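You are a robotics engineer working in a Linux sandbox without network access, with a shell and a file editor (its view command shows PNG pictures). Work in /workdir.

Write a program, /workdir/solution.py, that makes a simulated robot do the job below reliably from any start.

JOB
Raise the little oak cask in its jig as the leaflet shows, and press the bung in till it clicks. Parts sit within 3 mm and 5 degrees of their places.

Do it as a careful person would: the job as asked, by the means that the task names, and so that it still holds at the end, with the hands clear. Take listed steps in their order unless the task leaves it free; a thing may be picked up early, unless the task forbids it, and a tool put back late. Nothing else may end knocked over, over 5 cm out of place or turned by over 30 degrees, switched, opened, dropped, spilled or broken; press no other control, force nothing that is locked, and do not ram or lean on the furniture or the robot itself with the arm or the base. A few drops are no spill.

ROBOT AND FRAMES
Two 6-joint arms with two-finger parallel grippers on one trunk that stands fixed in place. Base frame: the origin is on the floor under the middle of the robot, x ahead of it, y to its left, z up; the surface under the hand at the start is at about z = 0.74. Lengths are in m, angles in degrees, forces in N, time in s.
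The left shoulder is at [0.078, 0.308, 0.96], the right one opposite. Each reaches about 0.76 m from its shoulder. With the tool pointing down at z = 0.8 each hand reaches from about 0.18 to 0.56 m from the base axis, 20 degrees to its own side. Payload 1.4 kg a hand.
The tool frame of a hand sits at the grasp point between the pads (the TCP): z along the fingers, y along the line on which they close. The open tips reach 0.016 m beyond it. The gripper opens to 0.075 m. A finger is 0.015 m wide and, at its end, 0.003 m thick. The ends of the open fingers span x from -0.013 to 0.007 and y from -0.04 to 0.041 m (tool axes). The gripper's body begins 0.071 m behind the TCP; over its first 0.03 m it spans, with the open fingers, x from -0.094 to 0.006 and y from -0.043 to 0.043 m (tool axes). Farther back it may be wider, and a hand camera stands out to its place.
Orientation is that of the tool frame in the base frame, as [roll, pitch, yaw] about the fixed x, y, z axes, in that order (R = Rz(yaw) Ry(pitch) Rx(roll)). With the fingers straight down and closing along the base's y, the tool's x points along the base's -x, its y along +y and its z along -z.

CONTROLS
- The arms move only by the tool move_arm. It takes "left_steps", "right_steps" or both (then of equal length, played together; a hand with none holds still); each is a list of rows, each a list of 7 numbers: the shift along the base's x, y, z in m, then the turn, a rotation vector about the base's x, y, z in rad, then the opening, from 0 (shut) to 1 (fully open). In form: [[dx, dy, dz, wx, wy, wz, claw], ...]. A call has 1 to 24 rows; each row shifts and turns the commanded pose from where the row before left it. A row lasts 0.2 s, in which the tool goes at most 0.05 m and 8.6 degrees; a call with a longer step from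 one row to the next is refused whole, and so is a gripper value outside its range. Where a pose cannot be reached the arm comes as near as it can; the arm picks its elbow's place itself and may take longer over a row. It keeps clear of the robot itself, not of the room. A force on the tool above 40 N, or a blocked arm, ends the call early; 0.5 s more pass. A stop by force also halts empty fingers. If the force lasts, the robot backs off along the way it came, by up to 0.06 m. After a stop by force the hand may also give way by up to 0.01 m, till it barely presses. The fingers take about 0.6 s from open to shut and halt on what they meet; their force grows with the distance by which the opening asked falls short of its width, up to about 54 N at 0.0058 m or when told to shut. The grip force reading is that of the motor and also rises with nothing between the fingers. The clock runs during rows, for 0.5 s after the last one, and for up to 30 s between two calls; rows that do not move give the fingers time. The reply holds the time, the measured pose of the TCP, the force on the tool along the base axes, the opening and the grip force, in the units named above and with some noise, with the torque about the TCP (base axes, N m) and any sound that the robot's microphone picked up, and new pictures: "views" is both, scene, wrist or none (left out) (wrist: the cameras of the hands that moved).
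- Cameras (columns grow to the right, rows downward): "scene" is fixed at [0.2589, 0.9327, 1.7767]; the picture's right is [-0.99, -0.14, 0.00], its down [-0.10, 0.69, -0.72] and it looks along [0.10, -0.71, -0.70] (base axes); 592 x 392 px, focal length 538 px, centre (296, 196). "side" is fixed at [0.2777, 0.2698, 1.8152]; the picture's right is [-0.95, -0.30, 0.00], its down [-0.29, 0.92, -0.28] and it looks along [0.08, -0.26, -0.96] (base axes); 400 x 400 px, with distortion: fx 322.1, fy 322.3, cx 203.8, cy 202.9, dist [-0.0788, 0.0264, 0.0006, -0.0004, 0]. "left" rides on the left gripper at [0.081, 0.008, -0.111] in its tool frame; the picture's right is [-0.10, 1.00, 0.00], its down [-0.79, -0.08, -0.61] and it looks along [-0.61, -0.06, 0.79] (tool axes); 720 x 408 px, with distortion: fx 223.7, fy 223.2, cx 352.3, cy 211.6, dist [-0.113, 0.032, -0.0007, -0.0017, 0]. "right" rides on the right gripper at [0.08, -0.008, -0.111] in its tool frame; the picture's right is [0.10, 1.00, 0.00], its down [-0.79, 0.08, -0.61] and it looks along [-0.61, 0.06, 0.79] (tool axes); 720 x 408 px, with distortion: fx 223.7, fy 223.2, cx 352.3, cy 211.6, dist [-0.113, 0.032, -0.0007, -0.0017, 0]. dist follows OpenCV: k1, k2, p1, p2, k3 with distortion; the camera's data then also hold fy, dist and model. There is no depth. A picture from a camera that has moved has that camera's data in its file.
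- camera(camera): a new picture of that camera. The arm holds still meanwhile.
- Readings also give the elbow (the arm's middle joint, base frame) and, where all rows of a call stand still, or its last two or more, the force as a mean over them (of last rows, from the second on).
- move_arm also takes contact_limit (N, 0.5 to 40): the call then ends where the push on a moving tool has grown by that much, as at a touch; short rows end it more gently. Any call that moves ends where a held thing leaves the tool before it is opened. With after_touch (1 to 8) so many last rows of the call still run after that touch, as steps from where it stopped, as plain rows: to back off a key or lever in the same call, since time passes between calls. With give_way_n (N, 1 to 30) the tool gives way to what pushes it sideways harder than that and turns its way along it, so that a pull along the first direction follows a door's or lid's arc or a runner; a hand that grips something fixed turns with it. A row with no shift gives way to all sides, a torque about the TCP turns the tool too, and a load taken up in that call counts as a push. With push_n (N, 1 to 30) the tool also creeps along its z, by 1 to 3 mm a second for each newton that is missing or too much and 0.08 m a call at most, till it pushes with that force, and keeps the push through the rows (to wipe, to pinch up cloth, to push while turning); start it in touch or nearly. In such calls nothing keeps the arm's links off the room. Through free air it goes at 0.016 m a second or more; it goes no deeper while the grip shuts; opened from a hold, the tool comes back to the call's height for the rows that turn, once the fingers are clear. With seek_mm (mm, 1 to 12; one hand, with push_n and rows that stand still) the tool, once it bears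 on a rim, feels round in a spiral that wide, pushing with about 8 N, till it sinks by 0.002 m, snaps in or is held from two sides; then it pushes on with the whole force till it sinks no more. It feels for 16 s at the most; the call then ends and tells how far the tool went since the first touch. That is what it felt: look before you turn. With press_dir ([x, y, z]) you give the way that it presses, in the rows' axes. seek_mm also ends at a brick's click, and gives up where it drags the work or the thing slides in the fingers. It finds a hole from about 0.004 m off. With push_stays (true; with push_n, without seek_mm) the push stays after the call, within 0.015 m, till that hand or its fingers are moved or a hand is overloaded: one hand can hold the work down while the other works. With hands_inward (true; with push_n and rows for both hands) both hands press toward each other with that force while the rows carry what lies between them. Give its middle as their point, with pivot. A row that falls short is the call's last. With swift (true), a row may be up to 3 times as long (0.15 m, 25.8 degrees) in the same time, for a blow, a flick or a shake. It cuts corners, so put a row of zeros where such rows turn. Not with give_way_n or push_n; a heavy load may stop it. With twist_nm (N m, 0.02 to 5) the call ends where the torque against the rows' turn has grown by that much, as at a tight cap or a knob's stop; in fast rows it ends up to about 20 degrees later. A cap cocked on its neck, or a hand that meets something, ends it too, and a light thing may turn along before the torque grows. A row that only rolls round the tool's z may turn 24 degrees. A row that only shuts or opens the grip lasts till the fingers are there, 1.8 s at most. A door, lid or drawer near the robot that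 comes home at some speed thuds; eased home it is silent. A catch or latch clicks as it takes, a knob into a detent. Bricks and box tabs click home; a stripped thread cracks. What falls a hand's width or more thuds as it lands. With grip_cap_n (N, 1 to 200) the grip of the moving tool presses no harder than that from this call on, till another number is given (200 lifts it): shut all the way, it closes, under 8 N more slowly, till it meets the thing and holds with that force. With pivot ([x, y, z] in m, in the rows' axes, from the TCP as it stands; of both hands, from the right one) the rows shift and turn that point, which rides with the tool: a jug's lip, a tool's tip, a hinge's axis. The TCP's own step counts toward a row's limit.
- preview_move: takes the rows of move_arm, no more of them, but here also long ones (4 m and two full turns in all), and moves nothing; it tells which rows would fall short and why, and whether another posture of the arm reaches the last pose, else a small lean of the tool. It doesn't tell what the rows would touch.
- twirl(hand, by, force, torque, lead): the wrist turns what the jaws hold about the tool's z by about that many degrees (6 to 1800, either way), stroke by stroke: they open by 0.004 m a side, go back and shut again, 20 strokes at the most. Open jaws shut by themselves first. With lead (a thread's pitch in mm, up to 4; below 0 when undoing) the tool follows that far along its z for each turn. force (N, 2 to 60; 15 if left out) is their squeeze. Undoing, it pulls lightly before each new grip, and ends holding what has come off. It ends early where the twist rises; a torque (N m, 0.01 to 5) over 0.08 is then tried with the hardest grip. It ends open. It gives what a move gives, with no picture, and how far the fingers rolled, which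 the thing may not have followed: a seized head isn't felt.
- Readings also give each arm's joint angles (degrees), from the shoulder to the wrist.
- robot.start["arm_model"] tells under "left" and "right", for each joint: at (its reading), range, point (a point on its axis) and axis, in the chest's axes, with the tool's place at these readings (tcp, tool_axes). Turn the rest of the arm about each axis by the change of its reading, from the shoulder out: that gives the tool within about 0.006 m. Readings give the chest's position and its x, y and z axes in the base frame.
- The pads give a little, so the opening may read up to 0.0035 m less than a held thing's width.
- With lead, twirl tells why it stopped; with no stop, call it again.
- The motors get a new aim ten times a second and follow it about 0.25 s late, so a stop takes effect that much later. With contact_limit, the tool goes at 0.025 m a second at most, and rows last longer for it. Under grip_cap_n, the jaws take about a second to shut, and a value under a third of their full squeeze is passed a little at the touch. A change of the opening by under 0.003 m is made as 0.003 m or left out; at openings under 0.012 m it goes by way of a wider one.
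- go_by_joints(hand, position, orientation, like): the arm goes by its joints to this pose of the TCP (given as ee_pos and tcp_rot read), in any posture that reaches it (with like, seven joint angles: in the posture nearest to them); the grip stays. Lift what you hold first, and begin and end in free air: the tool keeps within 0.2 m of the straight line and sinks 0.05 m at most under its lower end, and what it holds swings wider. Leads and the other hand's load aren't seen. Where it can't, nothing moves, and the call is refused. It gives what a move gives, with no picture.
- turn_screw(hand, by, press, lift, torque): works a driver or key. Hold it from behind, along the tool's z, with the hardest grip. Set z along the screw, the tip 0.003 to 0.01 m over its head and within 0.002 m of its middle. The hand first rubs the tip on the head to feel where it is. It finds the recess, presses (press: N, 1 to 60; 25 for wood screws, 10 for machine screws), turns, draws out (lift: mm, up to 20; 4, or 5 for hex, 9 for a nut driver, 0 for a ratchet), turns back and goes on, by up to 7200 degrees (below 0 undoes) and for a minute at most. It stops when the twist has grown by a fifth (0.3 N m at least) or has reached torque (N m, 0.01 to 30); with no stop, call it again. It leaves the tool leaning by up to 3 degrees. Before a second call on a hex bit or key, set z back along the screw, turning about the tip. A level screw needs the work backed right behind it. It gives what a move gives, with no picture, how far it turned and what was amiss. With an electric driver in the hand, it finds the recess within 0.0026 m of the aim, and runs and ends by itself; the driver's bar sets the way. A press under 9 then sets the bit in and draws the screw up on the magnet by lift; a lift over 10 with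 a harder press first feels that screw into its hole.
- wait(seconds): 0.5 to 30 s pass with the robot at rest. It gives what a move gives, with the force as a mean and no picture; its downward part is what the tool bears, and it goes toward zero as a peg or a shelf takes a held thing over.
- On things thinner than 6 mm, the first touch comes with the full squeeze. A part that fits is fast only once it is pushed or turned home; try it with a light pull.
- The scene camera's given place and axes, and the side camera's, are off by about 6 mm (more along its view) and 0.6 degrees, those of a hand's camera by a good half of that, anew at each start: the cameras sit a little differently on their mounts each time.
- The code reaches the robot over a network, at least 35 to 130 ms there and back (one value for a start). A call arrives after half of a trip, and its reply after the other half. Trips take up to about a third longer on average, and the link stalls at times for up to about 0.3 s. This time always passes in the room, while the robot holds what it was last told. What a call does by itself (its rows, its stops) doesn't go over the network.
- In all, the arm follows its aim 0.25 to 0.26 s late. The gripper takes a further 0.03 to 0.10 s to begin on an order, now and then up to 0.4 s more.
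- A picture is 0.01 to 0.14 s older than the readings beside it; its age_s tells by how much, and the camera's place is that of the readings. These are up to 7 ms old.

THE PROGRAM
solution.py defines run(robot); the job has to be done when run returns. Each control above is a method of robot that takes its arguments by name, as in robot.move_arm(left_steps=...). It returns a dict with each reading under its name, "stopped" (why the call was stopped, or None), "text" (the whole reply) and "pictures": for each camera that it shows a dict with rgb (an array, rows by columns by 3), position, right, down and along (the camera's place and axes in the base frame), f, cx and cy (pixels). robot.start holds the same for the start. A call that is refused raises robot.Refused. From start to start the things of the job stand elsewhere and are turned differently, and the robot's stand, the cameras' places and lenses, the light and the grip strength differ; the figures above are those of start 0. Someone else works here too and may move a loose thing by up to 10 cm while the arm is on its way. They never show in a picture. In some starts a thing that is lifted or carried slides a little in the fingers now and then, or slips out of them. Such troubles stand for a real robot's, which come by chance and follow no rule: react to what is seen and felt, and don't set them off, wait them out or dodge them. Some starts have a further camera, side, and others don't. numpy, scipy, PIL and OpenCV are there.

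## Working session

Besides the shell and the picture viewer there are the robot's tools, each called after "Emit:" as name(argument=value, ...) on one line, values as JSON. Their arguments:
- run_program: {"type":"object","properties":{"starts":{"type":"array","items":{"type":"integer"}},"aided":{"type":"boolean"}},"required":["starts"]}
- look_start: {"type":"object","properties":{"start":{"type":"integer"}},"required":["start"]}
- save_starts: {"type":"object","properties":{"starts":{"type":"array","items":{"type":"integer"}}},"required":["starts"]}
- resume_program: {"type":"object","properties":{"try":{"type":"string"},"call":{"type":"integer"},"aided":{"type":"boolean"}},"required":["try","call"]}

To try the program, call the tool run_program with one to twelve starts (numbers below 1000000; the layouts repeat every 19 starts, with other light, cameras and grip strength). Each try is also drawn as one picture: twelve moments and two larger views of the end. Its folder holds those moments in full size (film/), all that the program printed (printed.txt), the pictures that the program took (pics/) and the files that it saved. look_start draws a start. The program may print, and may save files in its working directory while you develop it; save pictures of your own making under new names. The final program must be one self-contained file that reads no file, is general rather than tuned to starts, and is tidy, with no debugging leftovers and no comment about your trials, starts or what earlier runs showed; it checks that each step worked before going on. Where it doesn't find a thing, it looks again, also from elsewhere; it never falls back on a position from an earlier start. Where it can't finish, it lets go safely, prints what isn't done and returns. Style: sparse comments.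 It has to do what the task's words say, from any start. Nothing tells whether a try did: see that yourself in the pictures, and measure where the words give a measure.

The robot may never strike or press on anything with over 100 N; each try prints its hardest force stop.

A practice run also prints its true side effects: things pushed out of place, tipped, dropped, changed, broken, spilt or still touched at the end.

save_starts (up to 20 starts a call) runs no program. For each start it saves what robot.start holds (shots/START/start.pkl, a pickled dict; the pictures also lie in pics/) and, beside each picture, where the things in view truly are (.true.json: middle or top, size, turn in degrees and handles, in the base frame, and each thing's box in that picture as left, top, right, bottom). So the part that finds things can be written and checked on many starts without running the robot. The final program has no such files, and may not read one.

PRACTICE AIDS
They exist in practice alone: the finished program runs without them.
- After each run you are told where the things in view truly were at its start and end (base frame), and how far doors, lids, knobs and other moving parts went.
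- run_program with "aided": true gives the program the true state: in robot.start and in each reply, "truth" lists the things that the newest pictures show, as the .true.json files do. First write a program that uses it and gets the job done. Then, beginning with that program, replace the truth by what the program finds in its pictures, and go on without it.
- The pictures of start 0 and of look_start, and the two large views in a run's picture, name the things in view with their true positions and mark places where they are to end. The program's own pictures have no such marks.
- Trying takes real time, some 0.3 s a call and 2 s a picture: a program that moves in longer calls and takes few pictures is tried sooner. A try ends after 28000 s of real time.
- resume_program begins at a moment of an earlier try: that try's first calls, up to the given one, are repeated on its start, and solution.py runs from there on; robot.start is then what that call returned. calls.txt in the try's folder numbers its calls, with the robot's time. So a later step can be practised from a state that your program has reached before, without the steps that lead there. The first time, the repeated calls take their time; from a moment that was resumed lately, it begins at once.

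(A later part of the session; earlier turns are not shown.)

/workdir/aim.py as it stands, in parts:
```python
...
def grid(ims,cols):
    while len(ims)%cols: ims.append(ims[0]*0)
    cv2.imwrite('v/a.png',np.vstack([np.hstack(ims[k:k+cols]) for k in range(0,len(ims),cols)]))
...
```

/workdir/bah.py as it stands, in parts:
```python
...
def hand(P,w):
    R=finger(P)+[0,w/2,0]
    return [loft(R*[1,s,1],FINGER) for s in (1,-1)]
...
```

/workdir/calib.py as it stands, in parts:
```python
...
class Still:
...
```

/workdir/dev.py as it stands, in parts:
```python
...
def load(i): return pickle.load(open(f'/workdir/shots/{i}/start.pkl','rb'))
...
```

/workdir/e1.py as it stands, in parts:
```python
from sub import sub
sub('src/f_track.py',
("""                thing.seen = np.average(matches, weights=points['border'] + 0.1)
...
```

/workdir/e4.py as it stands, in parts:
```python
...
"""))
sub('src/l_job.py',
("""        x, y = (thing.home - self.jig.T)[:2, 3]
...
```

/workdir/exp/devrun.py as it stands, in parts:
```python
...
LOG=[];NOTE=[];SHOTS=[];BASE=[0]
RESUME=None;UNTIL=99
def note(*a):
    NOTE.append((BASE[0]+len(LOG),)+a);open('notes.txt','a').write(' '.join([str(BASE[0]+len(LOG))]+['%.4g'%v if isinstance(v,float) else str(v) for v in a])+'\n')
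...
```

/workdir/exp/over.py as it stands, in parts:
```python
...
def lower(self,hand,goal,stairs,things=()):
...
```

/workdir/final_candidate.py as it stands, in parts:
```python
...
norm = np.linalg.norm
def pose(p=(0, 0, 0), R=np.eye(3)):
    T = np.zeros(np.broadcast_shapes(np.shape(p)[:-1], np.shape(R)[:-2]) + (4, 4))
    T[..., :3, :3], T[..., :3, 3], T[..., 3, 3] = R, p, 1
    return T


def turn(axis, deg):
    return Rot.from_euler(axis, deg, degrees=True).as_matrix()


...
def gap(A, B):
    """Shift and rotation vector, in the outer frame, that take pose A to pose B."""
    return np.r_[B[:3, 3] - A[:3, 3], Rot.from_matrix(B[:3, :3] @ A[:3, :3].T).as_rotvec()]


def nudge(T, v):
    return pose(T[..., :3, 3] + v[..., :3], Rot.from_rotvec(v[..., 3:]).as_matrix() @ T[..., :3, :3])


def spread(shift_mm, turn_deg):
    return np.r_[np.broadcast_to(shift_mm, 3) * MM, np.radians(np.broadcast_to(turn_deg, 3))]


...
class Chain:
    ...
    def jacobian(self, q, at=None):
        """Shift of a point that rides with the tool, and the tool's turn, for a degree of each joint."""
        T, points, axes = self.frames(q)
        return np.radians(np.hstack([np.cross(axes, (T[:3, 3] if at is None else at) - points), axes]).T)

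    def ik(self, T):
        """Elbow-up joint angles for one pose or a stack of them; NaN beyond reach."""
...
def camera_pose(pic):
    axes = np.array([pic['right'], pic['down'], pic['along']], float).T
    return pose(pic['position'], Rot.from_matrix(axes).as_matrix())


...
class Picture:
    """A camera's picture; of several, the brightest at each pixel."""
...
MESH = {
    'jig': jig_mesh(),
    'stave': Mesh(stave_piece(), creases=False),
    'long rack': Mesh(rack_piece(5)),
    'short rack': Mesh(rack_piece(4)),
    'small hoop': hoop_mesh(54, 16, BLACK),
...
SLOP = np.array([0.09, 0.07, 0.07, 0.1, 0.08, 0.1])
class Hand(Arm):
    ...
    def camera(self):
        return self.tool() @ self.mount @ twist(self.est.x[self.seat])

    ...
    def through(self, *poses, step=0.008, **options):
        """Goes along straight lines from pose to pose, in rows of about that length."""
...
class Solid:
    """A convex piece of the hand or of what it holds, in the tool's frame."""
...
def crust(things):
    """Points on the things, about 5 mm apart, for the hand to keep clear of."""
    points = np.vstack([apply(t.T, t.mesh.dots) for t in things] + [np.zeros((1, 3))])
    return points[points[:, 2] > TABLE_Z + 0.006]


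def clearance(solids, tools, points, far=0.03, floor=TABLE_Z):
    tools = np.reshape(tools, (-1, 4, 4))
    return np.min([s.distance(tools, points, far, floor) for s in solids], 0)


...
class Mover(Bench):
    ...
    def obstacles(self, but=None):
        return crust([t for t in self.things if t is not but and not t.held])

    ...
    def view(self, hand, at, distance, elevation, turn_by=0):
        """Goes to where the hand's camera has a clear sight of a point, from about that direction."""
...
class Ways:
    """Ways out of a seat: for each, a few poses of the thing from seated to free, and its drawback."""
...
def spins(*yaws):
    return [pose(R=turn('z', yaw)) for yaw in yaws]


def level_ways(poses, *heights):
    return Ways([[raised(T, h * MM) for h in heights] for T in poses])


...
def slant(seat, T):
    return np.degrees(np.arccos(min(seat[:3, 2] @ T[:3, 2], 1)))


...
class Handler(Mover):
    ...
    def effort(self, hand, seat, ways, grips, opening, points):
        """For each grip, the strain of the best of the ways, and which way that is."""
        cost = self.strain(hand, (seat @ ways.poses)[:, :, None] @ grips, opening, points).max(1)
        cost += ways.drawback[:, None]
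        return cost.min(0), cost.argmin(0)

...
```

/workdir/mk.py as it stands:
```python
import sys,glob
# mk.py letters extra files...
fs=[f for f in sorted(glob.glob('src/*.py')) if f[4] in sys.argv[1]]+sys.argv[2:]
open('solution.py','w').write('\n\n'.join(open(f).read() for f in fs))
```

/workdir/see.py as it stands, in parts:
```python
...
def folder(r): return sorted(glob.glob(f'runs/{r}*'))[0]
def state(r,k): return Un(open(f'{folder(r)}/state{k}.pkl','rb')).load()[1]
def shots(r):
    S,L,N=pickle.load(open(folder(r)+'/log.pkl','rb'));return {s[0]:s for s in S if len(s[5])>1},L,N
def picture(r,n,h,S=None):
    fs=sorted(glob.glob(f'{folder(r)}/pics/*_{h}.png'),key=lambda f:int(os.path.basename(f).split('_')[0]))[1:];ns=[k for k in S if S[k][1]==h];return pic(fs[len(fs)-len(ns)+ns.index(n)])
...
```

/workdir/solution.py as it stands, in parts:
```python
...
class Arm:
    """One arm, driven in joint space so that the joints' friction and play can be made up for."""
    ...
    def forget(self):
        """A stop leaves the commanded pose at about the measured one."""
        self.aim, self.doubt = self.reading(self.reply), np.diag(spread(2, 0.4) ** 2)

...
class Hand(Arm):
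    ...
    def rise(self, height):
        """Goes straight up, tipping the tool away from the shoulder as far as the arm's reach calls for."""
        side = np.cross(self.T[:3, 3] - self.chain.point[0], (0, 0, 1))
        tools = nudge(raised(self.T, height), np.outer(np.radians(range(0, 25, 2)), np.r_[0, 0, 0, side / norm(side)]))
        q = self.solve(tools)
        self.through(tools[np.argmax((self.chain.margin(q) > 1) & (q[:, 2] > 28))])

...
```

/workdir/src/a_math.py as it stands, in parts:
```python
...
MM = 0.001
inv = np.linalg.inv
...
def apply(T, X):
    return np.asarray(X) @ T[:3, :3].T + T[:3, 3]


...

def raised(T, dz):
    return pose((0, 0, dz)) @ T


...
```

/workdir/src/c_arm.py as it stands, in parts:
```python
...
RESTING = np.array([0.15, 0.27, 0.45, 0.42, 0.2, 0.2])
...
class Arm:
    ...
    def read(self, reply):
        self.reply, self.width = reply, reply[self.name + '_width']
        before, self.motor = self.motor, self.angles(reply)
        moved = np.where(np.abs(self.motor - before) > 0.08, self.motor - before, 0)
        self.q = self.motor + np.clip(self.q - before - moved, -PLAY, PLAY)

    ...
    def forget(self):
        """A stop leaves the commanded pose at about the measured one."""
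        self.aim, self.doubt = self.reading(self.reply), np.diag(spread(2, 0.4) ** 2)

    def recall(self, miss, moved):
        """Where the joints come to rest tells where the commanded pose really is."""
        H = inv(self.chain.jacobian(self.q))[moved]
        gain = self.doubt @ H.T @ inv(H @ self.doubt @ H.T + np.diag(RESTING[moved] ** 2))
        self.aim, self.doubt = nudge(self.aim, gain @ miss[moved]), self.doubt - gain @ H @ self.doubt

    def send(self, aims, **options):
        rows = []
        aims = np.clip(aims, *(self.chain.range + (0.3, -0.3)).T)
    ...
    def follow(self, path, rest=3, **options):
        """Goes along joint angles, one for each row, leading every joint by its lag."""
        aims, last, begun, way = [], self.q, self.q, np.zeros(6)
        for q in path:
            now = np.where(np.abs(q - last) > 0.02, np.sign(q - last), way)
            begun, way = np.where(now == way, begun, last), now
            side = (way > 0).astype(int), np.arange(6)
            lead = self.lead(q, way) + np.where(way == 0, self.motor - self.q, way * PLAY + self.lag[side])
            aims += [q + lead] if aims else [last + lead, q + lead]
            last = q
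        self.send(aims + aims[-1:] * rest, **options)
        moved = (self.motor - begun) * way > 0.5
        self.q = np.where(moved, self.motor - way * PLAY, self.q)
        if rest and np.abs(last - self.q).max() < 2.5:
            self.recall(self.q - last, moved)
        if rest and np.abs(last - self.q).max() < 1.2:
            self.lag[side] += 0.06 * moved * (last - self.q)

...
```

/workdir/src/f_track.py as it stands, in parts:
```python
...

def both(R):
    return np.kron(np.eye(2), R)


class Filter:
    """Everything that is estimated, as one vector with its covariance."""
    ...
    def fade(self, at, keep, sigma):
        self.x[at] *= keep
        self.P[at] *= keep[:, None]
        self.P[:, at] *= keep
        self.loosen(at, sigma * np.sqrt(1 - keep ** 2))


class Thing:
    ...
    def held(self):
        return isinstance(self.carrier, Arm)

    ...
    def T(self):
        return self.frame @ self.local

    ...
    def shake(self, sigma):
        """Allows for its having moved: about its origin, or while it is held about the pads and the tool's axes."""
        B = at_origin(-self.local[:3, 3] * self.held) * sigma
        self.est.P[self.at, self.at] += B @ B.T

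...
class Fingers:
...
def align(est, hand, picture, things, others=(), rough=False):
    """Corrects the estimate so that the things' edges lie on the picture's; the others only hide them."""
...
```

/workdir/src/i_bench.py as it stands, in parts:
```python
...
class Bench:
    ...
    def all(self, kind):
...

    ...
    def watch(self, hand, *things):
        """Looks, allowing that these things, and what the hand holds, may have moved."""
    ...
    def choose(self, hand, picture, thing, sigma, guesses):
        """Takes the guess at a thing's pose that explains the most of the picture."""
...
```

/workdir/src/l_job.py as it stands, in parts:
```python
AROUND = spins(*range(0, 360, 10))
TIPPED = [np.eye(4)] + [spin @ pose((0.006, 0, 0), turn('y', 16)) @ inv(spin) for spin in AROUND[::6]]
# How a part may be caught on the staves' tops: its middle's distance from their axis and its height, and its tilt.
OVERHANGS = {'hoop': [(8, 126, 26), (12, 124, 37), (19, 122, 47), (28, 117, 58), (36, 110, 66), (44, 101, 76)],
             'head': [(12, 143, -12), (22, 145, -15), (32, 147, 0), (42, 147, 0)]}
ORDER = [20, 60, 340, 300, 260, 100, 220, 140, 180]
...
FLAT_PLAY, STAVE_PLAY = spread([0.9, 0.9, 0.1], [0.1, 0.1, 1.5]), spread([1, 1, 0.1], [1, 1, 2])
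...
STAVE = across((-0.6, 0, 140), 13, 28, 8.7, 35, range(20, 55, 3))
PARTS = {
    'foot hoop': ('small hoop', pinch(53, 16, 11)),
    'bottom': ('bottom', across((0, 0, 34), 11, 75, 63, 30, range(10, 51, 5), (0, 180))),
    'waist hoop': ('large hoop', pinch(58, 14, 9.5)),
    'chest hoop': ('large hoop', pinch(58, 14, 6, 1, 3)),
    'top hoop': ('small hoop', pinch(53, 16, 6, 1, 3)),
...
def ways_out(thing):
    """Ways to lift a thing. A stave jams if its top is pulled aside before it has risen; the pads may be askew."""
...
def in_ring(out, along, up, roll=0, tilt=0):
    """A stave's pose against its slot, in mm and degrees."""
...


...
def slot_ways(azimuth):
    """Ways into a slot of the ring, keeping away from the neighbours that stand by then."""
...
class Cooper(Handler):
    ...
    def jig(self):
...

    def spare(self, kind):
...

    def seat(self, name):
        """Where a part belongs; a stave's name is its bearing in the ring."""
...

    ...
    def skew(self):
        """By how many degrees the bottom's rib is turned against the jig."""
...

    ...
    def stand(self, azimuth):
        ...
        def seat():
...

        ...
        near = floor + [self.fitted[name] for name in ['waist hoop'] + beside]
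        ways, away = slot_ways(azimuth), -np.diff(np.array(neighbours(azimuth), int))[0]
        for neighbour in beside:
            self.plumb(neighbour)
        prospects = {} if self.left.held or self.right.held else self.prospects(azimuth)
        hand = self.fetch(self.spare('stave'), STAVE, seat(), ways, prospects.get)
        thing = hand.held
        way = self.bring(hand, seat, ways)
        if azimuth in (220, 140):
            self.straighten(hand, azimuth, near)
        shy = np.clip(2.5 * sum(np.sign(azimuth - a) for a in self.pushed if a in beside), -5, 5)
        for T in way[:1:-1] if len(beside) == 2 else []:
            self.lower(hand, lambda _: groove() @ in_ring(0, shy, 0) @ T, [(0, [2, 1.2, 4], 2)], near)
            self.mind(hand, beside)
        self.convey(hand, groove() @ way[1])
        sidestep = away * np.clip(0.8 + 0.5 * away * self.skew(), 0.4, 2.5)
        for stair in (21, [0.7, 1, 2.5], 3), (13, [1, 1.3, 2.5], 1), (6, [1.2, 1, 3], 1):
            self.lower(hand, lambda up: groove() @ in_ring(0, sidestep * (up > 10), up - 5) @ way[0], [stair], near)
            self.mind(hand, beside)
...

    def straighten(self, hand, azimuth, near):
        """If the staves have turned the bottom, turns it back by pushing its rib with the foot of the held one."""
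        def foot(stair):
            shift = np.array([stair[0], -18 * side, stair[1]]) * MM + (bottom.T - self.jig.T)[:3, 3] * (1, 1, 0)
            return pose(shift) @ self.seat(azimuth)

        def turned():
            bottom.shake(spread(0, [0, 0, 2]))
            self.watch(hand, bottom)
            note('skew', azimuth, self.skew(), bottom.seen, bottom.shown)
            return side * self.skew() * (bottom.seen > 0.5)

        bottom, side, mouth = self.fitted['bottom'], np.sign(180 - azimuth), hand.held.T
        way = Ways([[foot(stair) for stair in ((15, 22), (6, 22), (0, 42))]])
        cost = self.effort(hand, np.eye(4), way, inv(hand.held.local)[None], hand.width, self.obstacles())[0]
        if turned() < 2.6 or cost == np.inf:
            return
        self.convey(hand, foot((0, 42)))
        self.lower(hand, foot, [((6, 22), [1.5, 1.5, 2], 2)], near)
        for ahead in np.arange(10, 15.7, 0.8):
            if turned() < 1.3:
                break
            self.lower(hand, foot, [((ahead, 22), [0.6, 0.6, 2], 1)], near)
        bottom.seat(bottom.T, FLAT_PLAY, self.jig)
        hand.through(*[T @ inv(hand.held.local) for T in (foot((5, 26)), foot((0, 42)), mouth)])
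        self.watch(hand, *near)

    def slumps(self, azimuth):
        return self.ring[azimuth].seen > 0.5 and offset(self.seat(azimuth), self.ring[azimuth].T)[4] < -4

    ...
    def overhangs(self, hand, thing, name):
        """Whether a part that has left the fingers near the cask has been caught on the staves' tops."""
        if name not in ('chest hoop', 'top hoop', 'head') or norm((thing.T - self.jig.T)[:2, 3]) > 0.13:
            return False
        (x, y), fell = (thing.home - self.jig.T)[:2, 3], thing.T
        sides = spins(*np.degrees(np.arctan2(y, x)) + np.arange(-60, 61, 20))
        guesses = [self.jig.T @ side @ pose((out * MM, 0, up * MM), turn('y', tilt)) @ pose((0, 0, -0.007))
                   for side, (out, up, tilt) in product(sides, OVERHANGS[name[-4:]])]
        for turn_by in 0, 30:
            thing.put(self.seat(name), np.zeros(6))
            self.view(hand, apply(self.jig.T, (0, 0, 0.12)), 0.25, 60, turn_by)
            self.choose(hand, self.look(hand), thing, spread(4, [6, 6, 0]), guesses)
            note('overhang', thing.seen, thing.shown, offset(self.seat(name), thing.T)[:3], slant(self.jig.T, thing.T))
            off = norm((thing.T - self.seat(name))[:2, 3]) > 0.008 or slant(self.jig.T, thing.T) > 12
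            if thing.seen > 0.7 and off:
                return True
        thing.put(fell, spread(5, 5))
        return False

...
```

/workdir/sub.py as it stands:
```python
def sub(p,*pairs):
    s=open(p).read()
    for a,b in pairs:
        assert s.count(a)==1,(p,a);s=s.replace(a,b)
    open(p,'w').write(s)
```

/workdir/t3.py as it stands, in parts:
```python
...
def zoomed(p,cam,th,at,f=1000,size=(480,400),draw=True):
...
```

```bash
cd /workdir && export OMP_NUM_THREADS=1; cat runs/046_start132/printed.txt; cat > t71.py <<'EOF'
from see import *
np.set_printoptions(precision=1,suppress=True,linewidth=220)
for r in ['047_start108','038_start100','038_start102','032_start5','032_start9','031_start5','028_start18','024_start6','022_start4','021_start2','021_start3']:
    try: S,L,N=pickle.load(open(folder(r)+'/log.pkl','rb'))
    except Exception as e: print(r,e);continue
    ns=[x[0] for x in N if x[1]=='setback' and 'out of reach' in str(x[2])]
    base=N[0][0] if N[0][0]>5 else 0
    for n in ns[:2]:
        i=n-1-base
        if i>=len(L): continue
        h='left' if 'left_steps' in L[i][0] else 'right'
        rd=lambda r:pose(r[h+'_ee_pos'],turn('xyz',r[h+'_tcp_rot']))
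        j0=max([j for j in range(i) if L[j][1]['stopped']]+[0]);A=rd(L[j0][1]);d=[]
        if j0==0:
            j0=next(j for j in range(len(L)) if h+'_steps' not in L[j][0]) if h+'_steps' not in L[0][0] else 0;A=rd(L[j0][1])
        for j in range(j0+1,min(len(L),i+60)):
            if j>i and L[j][1]['stopped']: break
            if h+'_steps' in L[j][0]:
                for row in L[j][0][h+'_steps']: A=nudge(A,np.array(row[:6]))
                d.append((j,)+tuple(gap(A,rd(L[j][1]))/spread(1,1)))
        d=np.array(d);at=d[d[:,0]==i][0,1:]
        print(r,n,h,'rows',len(L[i][0][h+'_steps']),'before',np.median(d[d[:,0]<i][-40:,1:],0),'at',at,'%.1f'%norm(at[:3]),'after',np.median(d[d[:,0]>i][:,1:],0) if (d[:,0]>i).any() else '', 'max before %.1f'%norm(d[d[:,0]<i][:,1:4],axis=1).max())
EOF
python3 t71.py
```

```text
Setback with the stave at 20 degrees: a pose was out of reach.
Setback with the chest hoop: it has been moved.
The cask is raised, and the bung is home.
047_start108 885 right rows 2 before [-2.2  0.  -5.5 -0.3  0.8  0.1] at [ -4.5   1.4 -17.   -1.6   2.6  -0.3] 17.6 after [ 0.1 -1.4 -8.1 -1.8  3.7 -0.5] max before 25.0
038_start100 236 right rows 1 before [-1.4 -0.2 -4.3 -1.3 -0.4  0.6] at [ -6.2   1.3 -17.   -1.3   2.9   0.3] 18.1 after [-1.7 -0.2 -4.8  0.3 -0.1  0.6] max before 29.6
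038_start102 672 right rows 1 before [-1.8 -1.7 -5.7  0.3 -0.4  0.8] at [-2.6 -0.4  2.6  0.4 -1.4 -0.4] 3.7 after [-2.3 -2.  -5.9 -0.  -0.6  0.6] max before 31.6
032_start5 434 right rows 1 before [ 2.9 -3.9  4.5 -1.2  0.3  0.5] at [ -1.4  -2.2 -11.7  -2.6   3.1   0.2] 12.0 after [ 2.2 -2.7 11.  -0.6 -2.   0.6] max before 28.2
032_start9 140 left rows 1 before [-2.3  0.9 -6.4  0.5  0.8 -0. ] at [ 2.5 -4.2  7.9 -0.2 -1.2 -0.7] 9.3 after  max before 28.7
031_start5 409 right rows 1 before [ 3.5 -2.4  3.1 -1.9 -1.6  0.2] at [-2.  -0.9 -9.4 -2.6  3.4  0.6] 9.7 after [ 2.7 -1.4 11.1 -2.6 -0.4  0.7] max before 26.2
028_start18 827 right rows 2 before [ 3.4 -3.4  7.   1.1 -2.3  0.8] at [11.9 -1.8 23.9  2.9 -5.3  0.5] 26.8 after [ 1.5 -4.3 13.4  3.  -5.9  0.9] max before 106.1
028_start18 846 right rows 1 before [ 3.7 -3.7 14.   2.8 -5.2  0.7] at [ 2.8 -4.6 14.6  3.5 -5.9  0.7] 15.6 after [ 1.5 -3.1 13.9  2.9 -6.   1.1] max before 106.1
024_start6 878 right rows 1 before [ -2.2  -1.6 -10.5  -0.7   1.3  -0. ] at [ -4.9  -4.7 -27.1  -2.4   3.6   0.4] 27.9 after  max before 29.1
022_start4 107 right rows 1 before [-10.   -4.6 -32.3  -2.2   3.1   0.4] at [-0.1 -1.  -0.9  0.7 -0.4  0.4] 1.4 after [ -7.7  -4.2 -30.5  -1.6   3.4   0. ] max before 35.9
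022_start4 108 right rows 9 before [ -7.7  -3.7 -31.5  -1.5   2.8   0.4] at [ -9.3  -4.7 -30.5  -1.6   3.4   0. ] 32.3 after [ -6.4  -3.7 -18.   -1.2   2.4  -0. ] max before 35.9
021_start2 721 right rows 2 before [-2.9 -0.1 -5.   0.4 -0.1  0.9] at [ 1.1  2.5  9.5  1.5 -1.8  1. ] 9.9 after  max before 28.5
021_start3 169 left rows 1 before [-1.1 -0.8 -4.  -0.1  0.7  0. ] at [-3.   0.4  3.1 -0.8 -0.2 -0.1] 4.3 after [-0.7 -1.8 -2.4  0.   0.6 -0.3] max before 5.3
021_start3 177 left rows 1 before [-0.7 -1.2  1.8 -0.1  0.1 -0. ] at [-0.6 -3.7 -2.4 -0.1  0.4 -0.5] 4.4 after [-1.6 -1.8 -3.8  0.   1.2 -0.2] max before 8.4
```

```bash
cd /workdir && export OMP_NUM_THREADS=1; cat > e5.py <<'EOF'
from sub import sub
import re
sub('src/c_arm.py',
('''        """A stop leaves the commanded pose at about the measured one."""
        self.aim, self.doubt = self.reading(self.reply), np.diag(spread(2, 0.4) ** 2)
''','''        """A stop leaves the commanded pose at about the measured one; falling short may leave it ahead of that."""
        reading, most = self.reading(self.reply), spread(20, 4) * (not self.reply['stopped'])
        ahead = np.clip(gap(reading, self.aim), -most, most)
        self.aim, self.doubt = reading, np.diag(spread(2, 0.4) ** 2) + np.outer(ahead, ahead) * both(np.ones((3, 3)))
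'''),
('''        H = inv(self.chain.jacobian(self.q))[moved]
        gain = self.doubt @ H.T @ inv(H @ self.doubt @ H.T + np.diag(RESTING[moved] ** 2))
        self.aim, self.doubt = nudge(self.aim, gain @ miss[moved]), self.doubt - gain @ H @ self.doubt
''','''        H = inv(self.chain.jacobian(self.q))
        if (np.abs(miss) < np.maximum(2.5, 2.5 * np.diag(H @ self.doubt @ H.T).clip(0) ** 0.5)).all():
            H = H[moved]
            gain = self.doubt @ H.T @ inv(H @ self.doubt @ H.T + np.diag(RESTING[moved] ** 2))
            self.aim, self.doubt = nudge(self.aim, gain @ miss[moved]), self.doubt - gain @ H @ self.doubt
'''),
('''        if rest and np.abs(last - self.q).max() < 2.5:
''','''        if rest:
'''))
s=open('src/f_track.py').read();b='''def both(R):
    return np.kron(np.eye(2), R)


'''
open('src/f_track.py','w').write(s.replace(b,''))
sub('src/a_math.py',('def raised(T, dz):',b+'def raised(T, dz):'))
s=open('src/l_job.py').read()
i,j=s.index('    def straighten('),s.index('    def slumps(')
s=s[:i]+'''    def square(self, hand, near):
        """If the staves have turned the bottom, turns it back by setting both edges of the held one against its rib."""
        def foot(stair):
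            middle = pose((bottom.T - self.jig.T)[:3, 3] * (1, 1, 0)) @ self.jig.T
            return middle @ pose(np.array([-14.7 - stair[0], 0, stair[1]]) * MM, turn('z', 180))

        bottom, mouth, approach = self.fitted['bottom'], hand.held.T, [(6, 24), (19, 44)]
        way = Ways([[foot(stair) for stair in [(-3, 21)] + approach]])
        for overlap in 1, 2.2:
            bottom.shake(spread(0, [0, 0, 2]))
            self.watch(hand, *near)
            note('skew', self.skew(), bottom.seen, bottom.shown)
            grip = inv(hand.held.local)
            if abs(self.skew()) < 2.5 or self.effort(hand, np.eye(4), way, grip[None], 0.01, self.obstacles())[0] > 5:
                return
            hand.through(foot(approach[1]) @ grip)
            self.lower(hand, foot, [((6, 21), [1, 1.5, 2], 2), ((-overlap, 21), [0.7, 1.5, 2], 2)])
            bottom.seat(bottom.T @ pose(R=turn('z', -self.skew())), FLAT_PLAY, self.jig)
            hand.through(*[T @ inv(hand.held.local) for T in (*map(foot, approach), mouth)])

'''+s[j:]
open('src/l_job.py','w').write(s)
sub('src/l_job.py',
('''        if azimuth in (220, 140):
            self.straighten(hand, azimuth, near)
''','''        if azimuth == 220:
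            self.square(hand, near)
'''),
("""# How a part may be caught on the staves' tops: its middle's distance from their axis and its height, and its tilt.
OVERHANGS = {'hoop': [(8, 126, 26), (12, 124, 37), (19, 122, 47), (28, 117, 58), (36, 110, 66), (44, 101, 76)],
""","""# How a part may hang or lean on the staves: its middle's distance from their axis and its height, and its tilt.
OVERHANGS = {'hoop': [(10, 125, 30), (19, 122, 47), (28, 117, 58), (36, 110, 66), (44, 101, 76), (76, 43, 76)],
"""),
("""        \"\"\"Whether a part that has left the fingers near the cask has been caught on the staves' tops.\"\"\"
""","""        \"\"\"Whether a part that has left the fingers near the cask hangs or leans on the staves.\"\"\"
"""),
("""        sides = spins(*np.degrees(np.arctan2(y, x)) + np.arange(-60, 61, 20))
""","""        sides = spins(*np.degrees(np.arctan2(y, x)) + np.arange(-60, 61, 20))
"""),
("""self.view(hand, apply(self.jig.T, (0, 0, 0.12)), 0.25, 60, turn_by)""","""self.view(hand, apply(self.jig.T @ sides[3], (0.04, 0, 0.09)), 0.28, 58, turn_by)"""),
("""            if thing.seen > 0.7 and off:
""","""            if thing.seen > 0.7 and thing.shown > 110 and off:
"""))
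EOF
python3 e5.py && cat > t72.py <<'EOF'
from see import *
import builtins,time;builtins.note=lambda *a:None
np.set_printoptions(precision=1,suppress=True,linewidth=220)
ims=[];r='047_start132';S,L,N=shots(r)
for n in 608,610,612:
    job=state(r,14);est=job.est;hand=job.right;th=job.spare('large hoop')[0];th.home=th.T
    p=picture(r,n,'right',S);pc=Picture(p);hand.q=hand.motor=hand.chain.ik(camera_pose(p)@inv(hand.mount));hand.width=.02
    th.seat(job.seat('chest hoop'),FLAT_PLAY,job.jig)
    for _ in range(2): est.fade(hand.slop,np.zeros(6),SLOP*2);align(est,hand,pc,[t for t in job.things if t is not th],[Fingers(hand)],True)
    x_,y_=(th.home-job.jig.T)[:2,3];sides=spins(*np.degrees(np.arctan2(y_,x_))+np.arange(-60,61,20))
    g=[job.jig.T@side@pose((o*MM,0,u*MM),turn('y',t))@pose((0,0,-.007)) for side,(o,u,t) in product(sides,OVERHANGS['hoop'])]
    t0=time.time();job.choose(hand,pc,th,spread(4,[6,6,0]),g)
    print('   choose',round(th.seen,2),th.shown,apply(inv(job.jig.T)@th.T,(0,0,.007))*1000,slant(job.jig.T,th.T),round(time.time()-t0,1),'s')
    for h in job.left,job.right:
        hold=PARTS['chest hoop'][1];w=ways_out(th);tk=job.effort(h,th.T,w,hold.grips,hold.opening,job.obstacles(th))[0]
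        pl=job.effort(h,job.seat('chest hoop'),level_ways(AROUND,47,61,75),hold.grips,hold.opening,job.obstacles(th))[0];print('  ',h.name,tk,pl)
    ims.append(zoomed(p,hand.camera(),[Still(t.mesh,t.T) for t in job.things],job.jig.T[:3,3]+(0,0,.05),400,(330,330)))
grid(ims,3)
for r in ['047_start100','047_start104','047_start106','047_start133']:
    job=state(r,10);hand=job.left;bottom=job.fitted['bottom']
    def foot(stair):
        middle = pose((bottom.T - job.jig.T)[:3, 3] * (1, 1, 0)) @ job.jig.T
        return middle @ pose(np.array([-14.7 - stair[0], 0, stair[1]]) * MM, turn('z', 180))
    way=Ways([[foot(s) for s in ((-3,21),(6,24),(19,44))]])
    c=job.effort(hand,np.eye(4),way,STAVE.grips,.01,job.obstacles())[0];p=job.effort(hand,job.seat(220),slot_ways(220),STAVE.grips,.028,job.obstacles())[0]
    print(r,c[np.isfinite(p)],p[np.isfinite(p)])
    pts=crust([t for t in job.things if t is not bottom])
    print('   clear',clearance([Solid(MESH['stave'].dots)],way.poses[0],pts,.03,0)*1000,clearance([Solid(MESH['stave'].dots)],way.poses[0],crust([bottom]),.03,0)*1000)
EOF
python3 t72.py
```

```text
   choose 0.91 168 [-44.4 -63.4  46.9] 77.96005006384989 7.4 s
   left [inf inf inf inf inf inf inf inf inf inf inf inf inf inf inf inf inf 0.5] [inf inf inf inf 1.  0.1 0.  0.  0.  inf inf inf inf 0.9 0.  0.  0.  0. ]
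   right [0.3 0.6 1.  inf inf inf inf inf inf 0.1 0.1 0.1 0.1 0.1 0.1 0.1 0.1 0.1] [inf 1.8 0.2 0.  0.  0.  0.  0.  0.  inf inf 0.2 0.  0.  0.  0.  0.  0. ]
   choose 0.9 162 [-44.9 -62.9  45.8] 77.9977497318616 5.0 s
   left [inf inf inf inf inf inf inf inf inf inf inf inf inf inf inf inf 1.5 0.6] [inf inf inf inf 1.  0.1 0.  0.  0.  inf inf inf inf 0.9 0.  0.  0.  0. ]
   right [0.3 0.6 1.  inf inf inf inf inf inf 0.1 0.1 0.1 0.1 0.1 0.1 0.1 0.1 0.1] [inf 1.8 0.2 0.  0.  0.  0.  0.  0.  inf inf 0.2 0.  0.  0.  0.  0.  0. ]
   choose 0.95 154 [-43.3 -62.4  43.6] 78.188728695442 5.3 s
   left [inf inf inf inf inf inf inf inf inf inf inf inf inf inf inf inf 1.2 0.5] [inf inf inf inf 1.  0.1 0.  0.  0.  inf inf inf inf 0.9 0.  0.  0.  0. ]
   right [0.3 0.6 1.  inf inf inf inf inf inf 0.1 0.1 0.1 0.1 0.1 0.1 0.1 0.1 0.1] [inf 1.8 0.2 0.  0.  0.  0.  0.  0.  inf inf 0.2 0.  0.  0.  0.  0.  0. ]
047_start100 [inf inf inf inf inf inf inf inf inf 0.9 0.4] [1.7 1.2 0.7 0.3 0.1 0.1 0.  0.  0.  0.  0. ]
   clear [15.7 18.8 16.9] [-3.9  4.8 23.7]
047_start104 [inf inf inf inf inf inf inf inf inf inf] [1.7 1.2 0.7 0.3 0.1 0.1 0.  0.  0.  0. ]
   clear [15.9 18.3 17.4] [-4.   4.6 23.5]
047_start106 [inf inf inf inf inf inf inf inf 1.  0.4 0.2] [1.5 0.9 0.5 0.3 0.1 0.1 0.  0.  0.  0.  0. ]
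   clear [14.4 17.3 16.8] [-4.1  4.5 23.8]
047_start133 [inf inf inf inf inf inf inf inf inf inf 0.6] [1.9 1.3 0.7 0.4 0.2 0.1 0.  0.  0.  0.  0. ]
   clear [16.  19.1 16.7] [-4.3  4.2 23.1]
```

View /workdir/v/a.png

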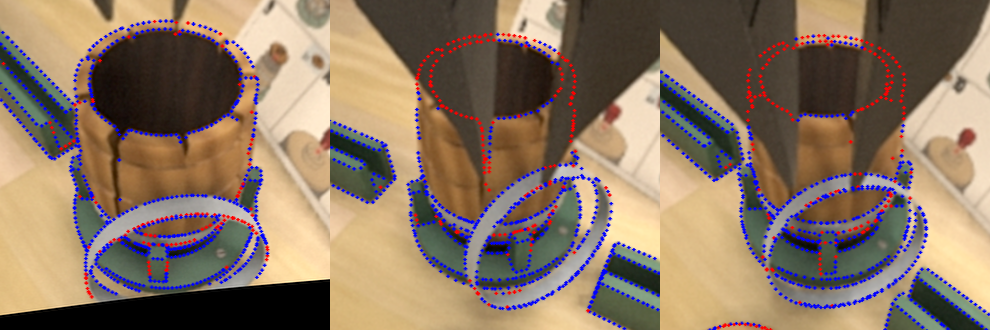

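```bash
cd /workdir && export OMP_NUM_THREADS=1; cat > t73.py <<'EOF'
from see import *
import builtins,time;builtins.note=lambda *a:None
np.set_printoptions(precision=1,suppress=True,linewidth=220)
for r in ['047_start100','047_start104','047_start106','047_start133']:
  job=state(r,10);hand=job.left;bottom=job.fitted['bottom'];p=job.effort(hand,job.seat(220),slot_ways(220),STAVE.grips,.028,job.obstacles())[0];print(r,p[np.isfinite(p)])
  for tilt in 6,10,14:
    def foot(stair):
        middle = pose((bottom.T - job.jig.T)[:3, 3] * (1, 1, 0)) @ job.jig.T
        return middle @ pose(np.array([-14 - stair[0], 0, stair[1]]) * MM, turn('yz', (tilt,180)))
    way=Ways([[foot(s) for s in ((-3,21),(6,24),(19,44))]])
    c=job.effort(hand,np.eye(4),way,STAVE.grips,.01,job.obstacles())[0]
    pts=crust([t for t in job.things if t is not bottom]);mouth=job.seat(220)@in_ring(-2,9*-1,62,-7,0)
    print('  ',tilt,c[np.isfinite(p)],'clear',clearance([Solid(MESH['stave'].dots)],way.poses[0],pts,.03,0)*1000)
  for w in slot_ways(220).poses[::4]:
    a,b=job.seat(220)@w[-1],foot((19,44));path=nudge(a,gap(a,b)*np.linspace(0,1,5)[:,None]);print('     path',clearance([Solid(MESH['stave'].dots)],path,pts,.03,0)*1000,end='')
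  print()
EOF
python3 t73.py
```

```text
047_start100 [1.7 1.2 0.7 0.3 0.1 0.1 0.  0.  0.  0.  0. ]
   6 [inf inf inf inf inf 0.7 0.3 0.1 0.1 0.  0.1] clear [16.8 18.8 16.5]
   10 [inf inf 0.7 0.3 0.1 0.  0.  0.  0.  0.  0. ] clear [17.3 19.  15.7]
   14 [0.3 0.1 0.  0.  0.  0.  0.  0.  0.  0.  0. ] clear [17.5 18.1 14.9]
     path [ 9.6 12.6 14.7 15.2 14.9]     path [10.5 12.7 14.6 15.1 14.9]     path [ 9.7 12.6 14.9 15.5 14.9]     path [ 9.4 12.6 14.6 15.6 14.9]
047_start104 [1.7 1.2 0.7 0.3 0.1 0.1 0.  0.  0.  0. ]
   6 [inf inf inf inf inf inf 0.8 0.3 0.1 0.1] clear [16.8 18.4 17. ]
   10 [inf inf inf 0.7 0.3 0.1 0.  0.  0.  0. ] clear [17.1 18.6 16.2]
   14 [0.7 0.3 0.1 0.  0.  0.  0.  0.  0.  0. ] clear [17.3 18.5 15.4]
     path [10.1 12.9 15.4 15.8 15.4]     path [10.3 12.9 15.2 15.6 15.4]     path [ 9.4 12.  15.4 15.7 15.4]     path [ 7.8 11.  14.6 15.3 15.4]
047_start106 [1.5 0.9 0.5 0.3 0.1 0.1 0.  0.  0.  0.  0. ]
   6 [inf inf inf inf 0.8 0.3 0.1 0.  0.  0.  0. ] clear [15.9 18.2 16.4]
   10 [inf 0.9 0.3 0.1 0.  0.  0.  0.  0.  0.  0. ] clear [16.4 18.3 15.6]
   14 [0.1 0.  0.  0.  0.  0.  0.  0.  0.  0.  0. ] clear [16.7 18.2 14.8]
     path [10.1 13.  15.  15.4 14.8]     path [10.9 13.2 14.9 15.3 14.8]     path [ 9.9 12.6 15.1 15.7 14.8]     path [ 8.2 11.6 14.7 15.6 14.8]
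047_start133 [1.9 1.3 0.7 0.4 0.2 0.1 0.  0.  0.  0.  0. ]
   6 [inf inf inf inf inf 1.  0.4 0.2 0.1 0.  0.1] clear [16.8 19.1 16.4]
   10 [inf inf 1.  0.4 0.2 0.1 0.  0.  0.  0.  0. ] clear [17.2 19.3 15.6]
   14 [0.4 0.1 0.  0.  0.  0.  0.  0.  0.  0.  0. ] clear [17.8 18.6 14.8]
     path [10.1 13.  15.  15.7 14.8]     path [10.6 13.2 14.9 15.6 14.8]     path [ 9.7 12.3 15.  15.9 14.8]     path [ 8.1 11.3 14.6 15.6 14.8]
```

```bash
cd /workdir && python3 - <<'EOF'
from sub import sub
sub('src/l_job.py',("pose(np.array([-14.7 - stair[0], 0, stair[1]]) * MM, turn('z', 180))","pose(np.array([-13.9 - stair[0], 0, stair[1]]) * MM, turn('yz', (12, 180)))"))
EOF
cat > exp/sync.py <<'EOF'
# practice only: the commanded pose is forgotten as after a row that falls short
_bring=Cooper.bring;LEFT=[0]
def bring(self,hand,seat,ways):
    way=_bring(self,hand,seat,ways)
    if len(self.ring) in (1,3) and ('s',len(self.ring)) not in DONE:
        DONE['s',len(self.ring)]=1;hand.through(raised(hand.T,.006));a=hand.aim;hand.forget();note('desync',gap(hand.aim,a)/spread(1,1));LEFT[0]=5;hand.truly=a@inv(hand.aim);hand.rise(.02)
    return way
Cooper.bring=bring
_recall=Arm.recall
def recall(self,miss,moved):
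    a=self.aim;_recall(self,miss,moved)
    if LEFT[0]: LEFT[0]-=1;note('recall',miss,moved*1,gap(a,self.aim)/spread(1,1))
Arm.recall=recall
EOF
python3 mk.py abcdefghijklmnopq exp/devrun.py exp/over.py exp/sync.py && sed -i "s/UNTIL=99/UNTIL=11/" solution.py && python3 -c "import ast;ast.parse(open('solution.py').read())"
```

```text
(no output)
```

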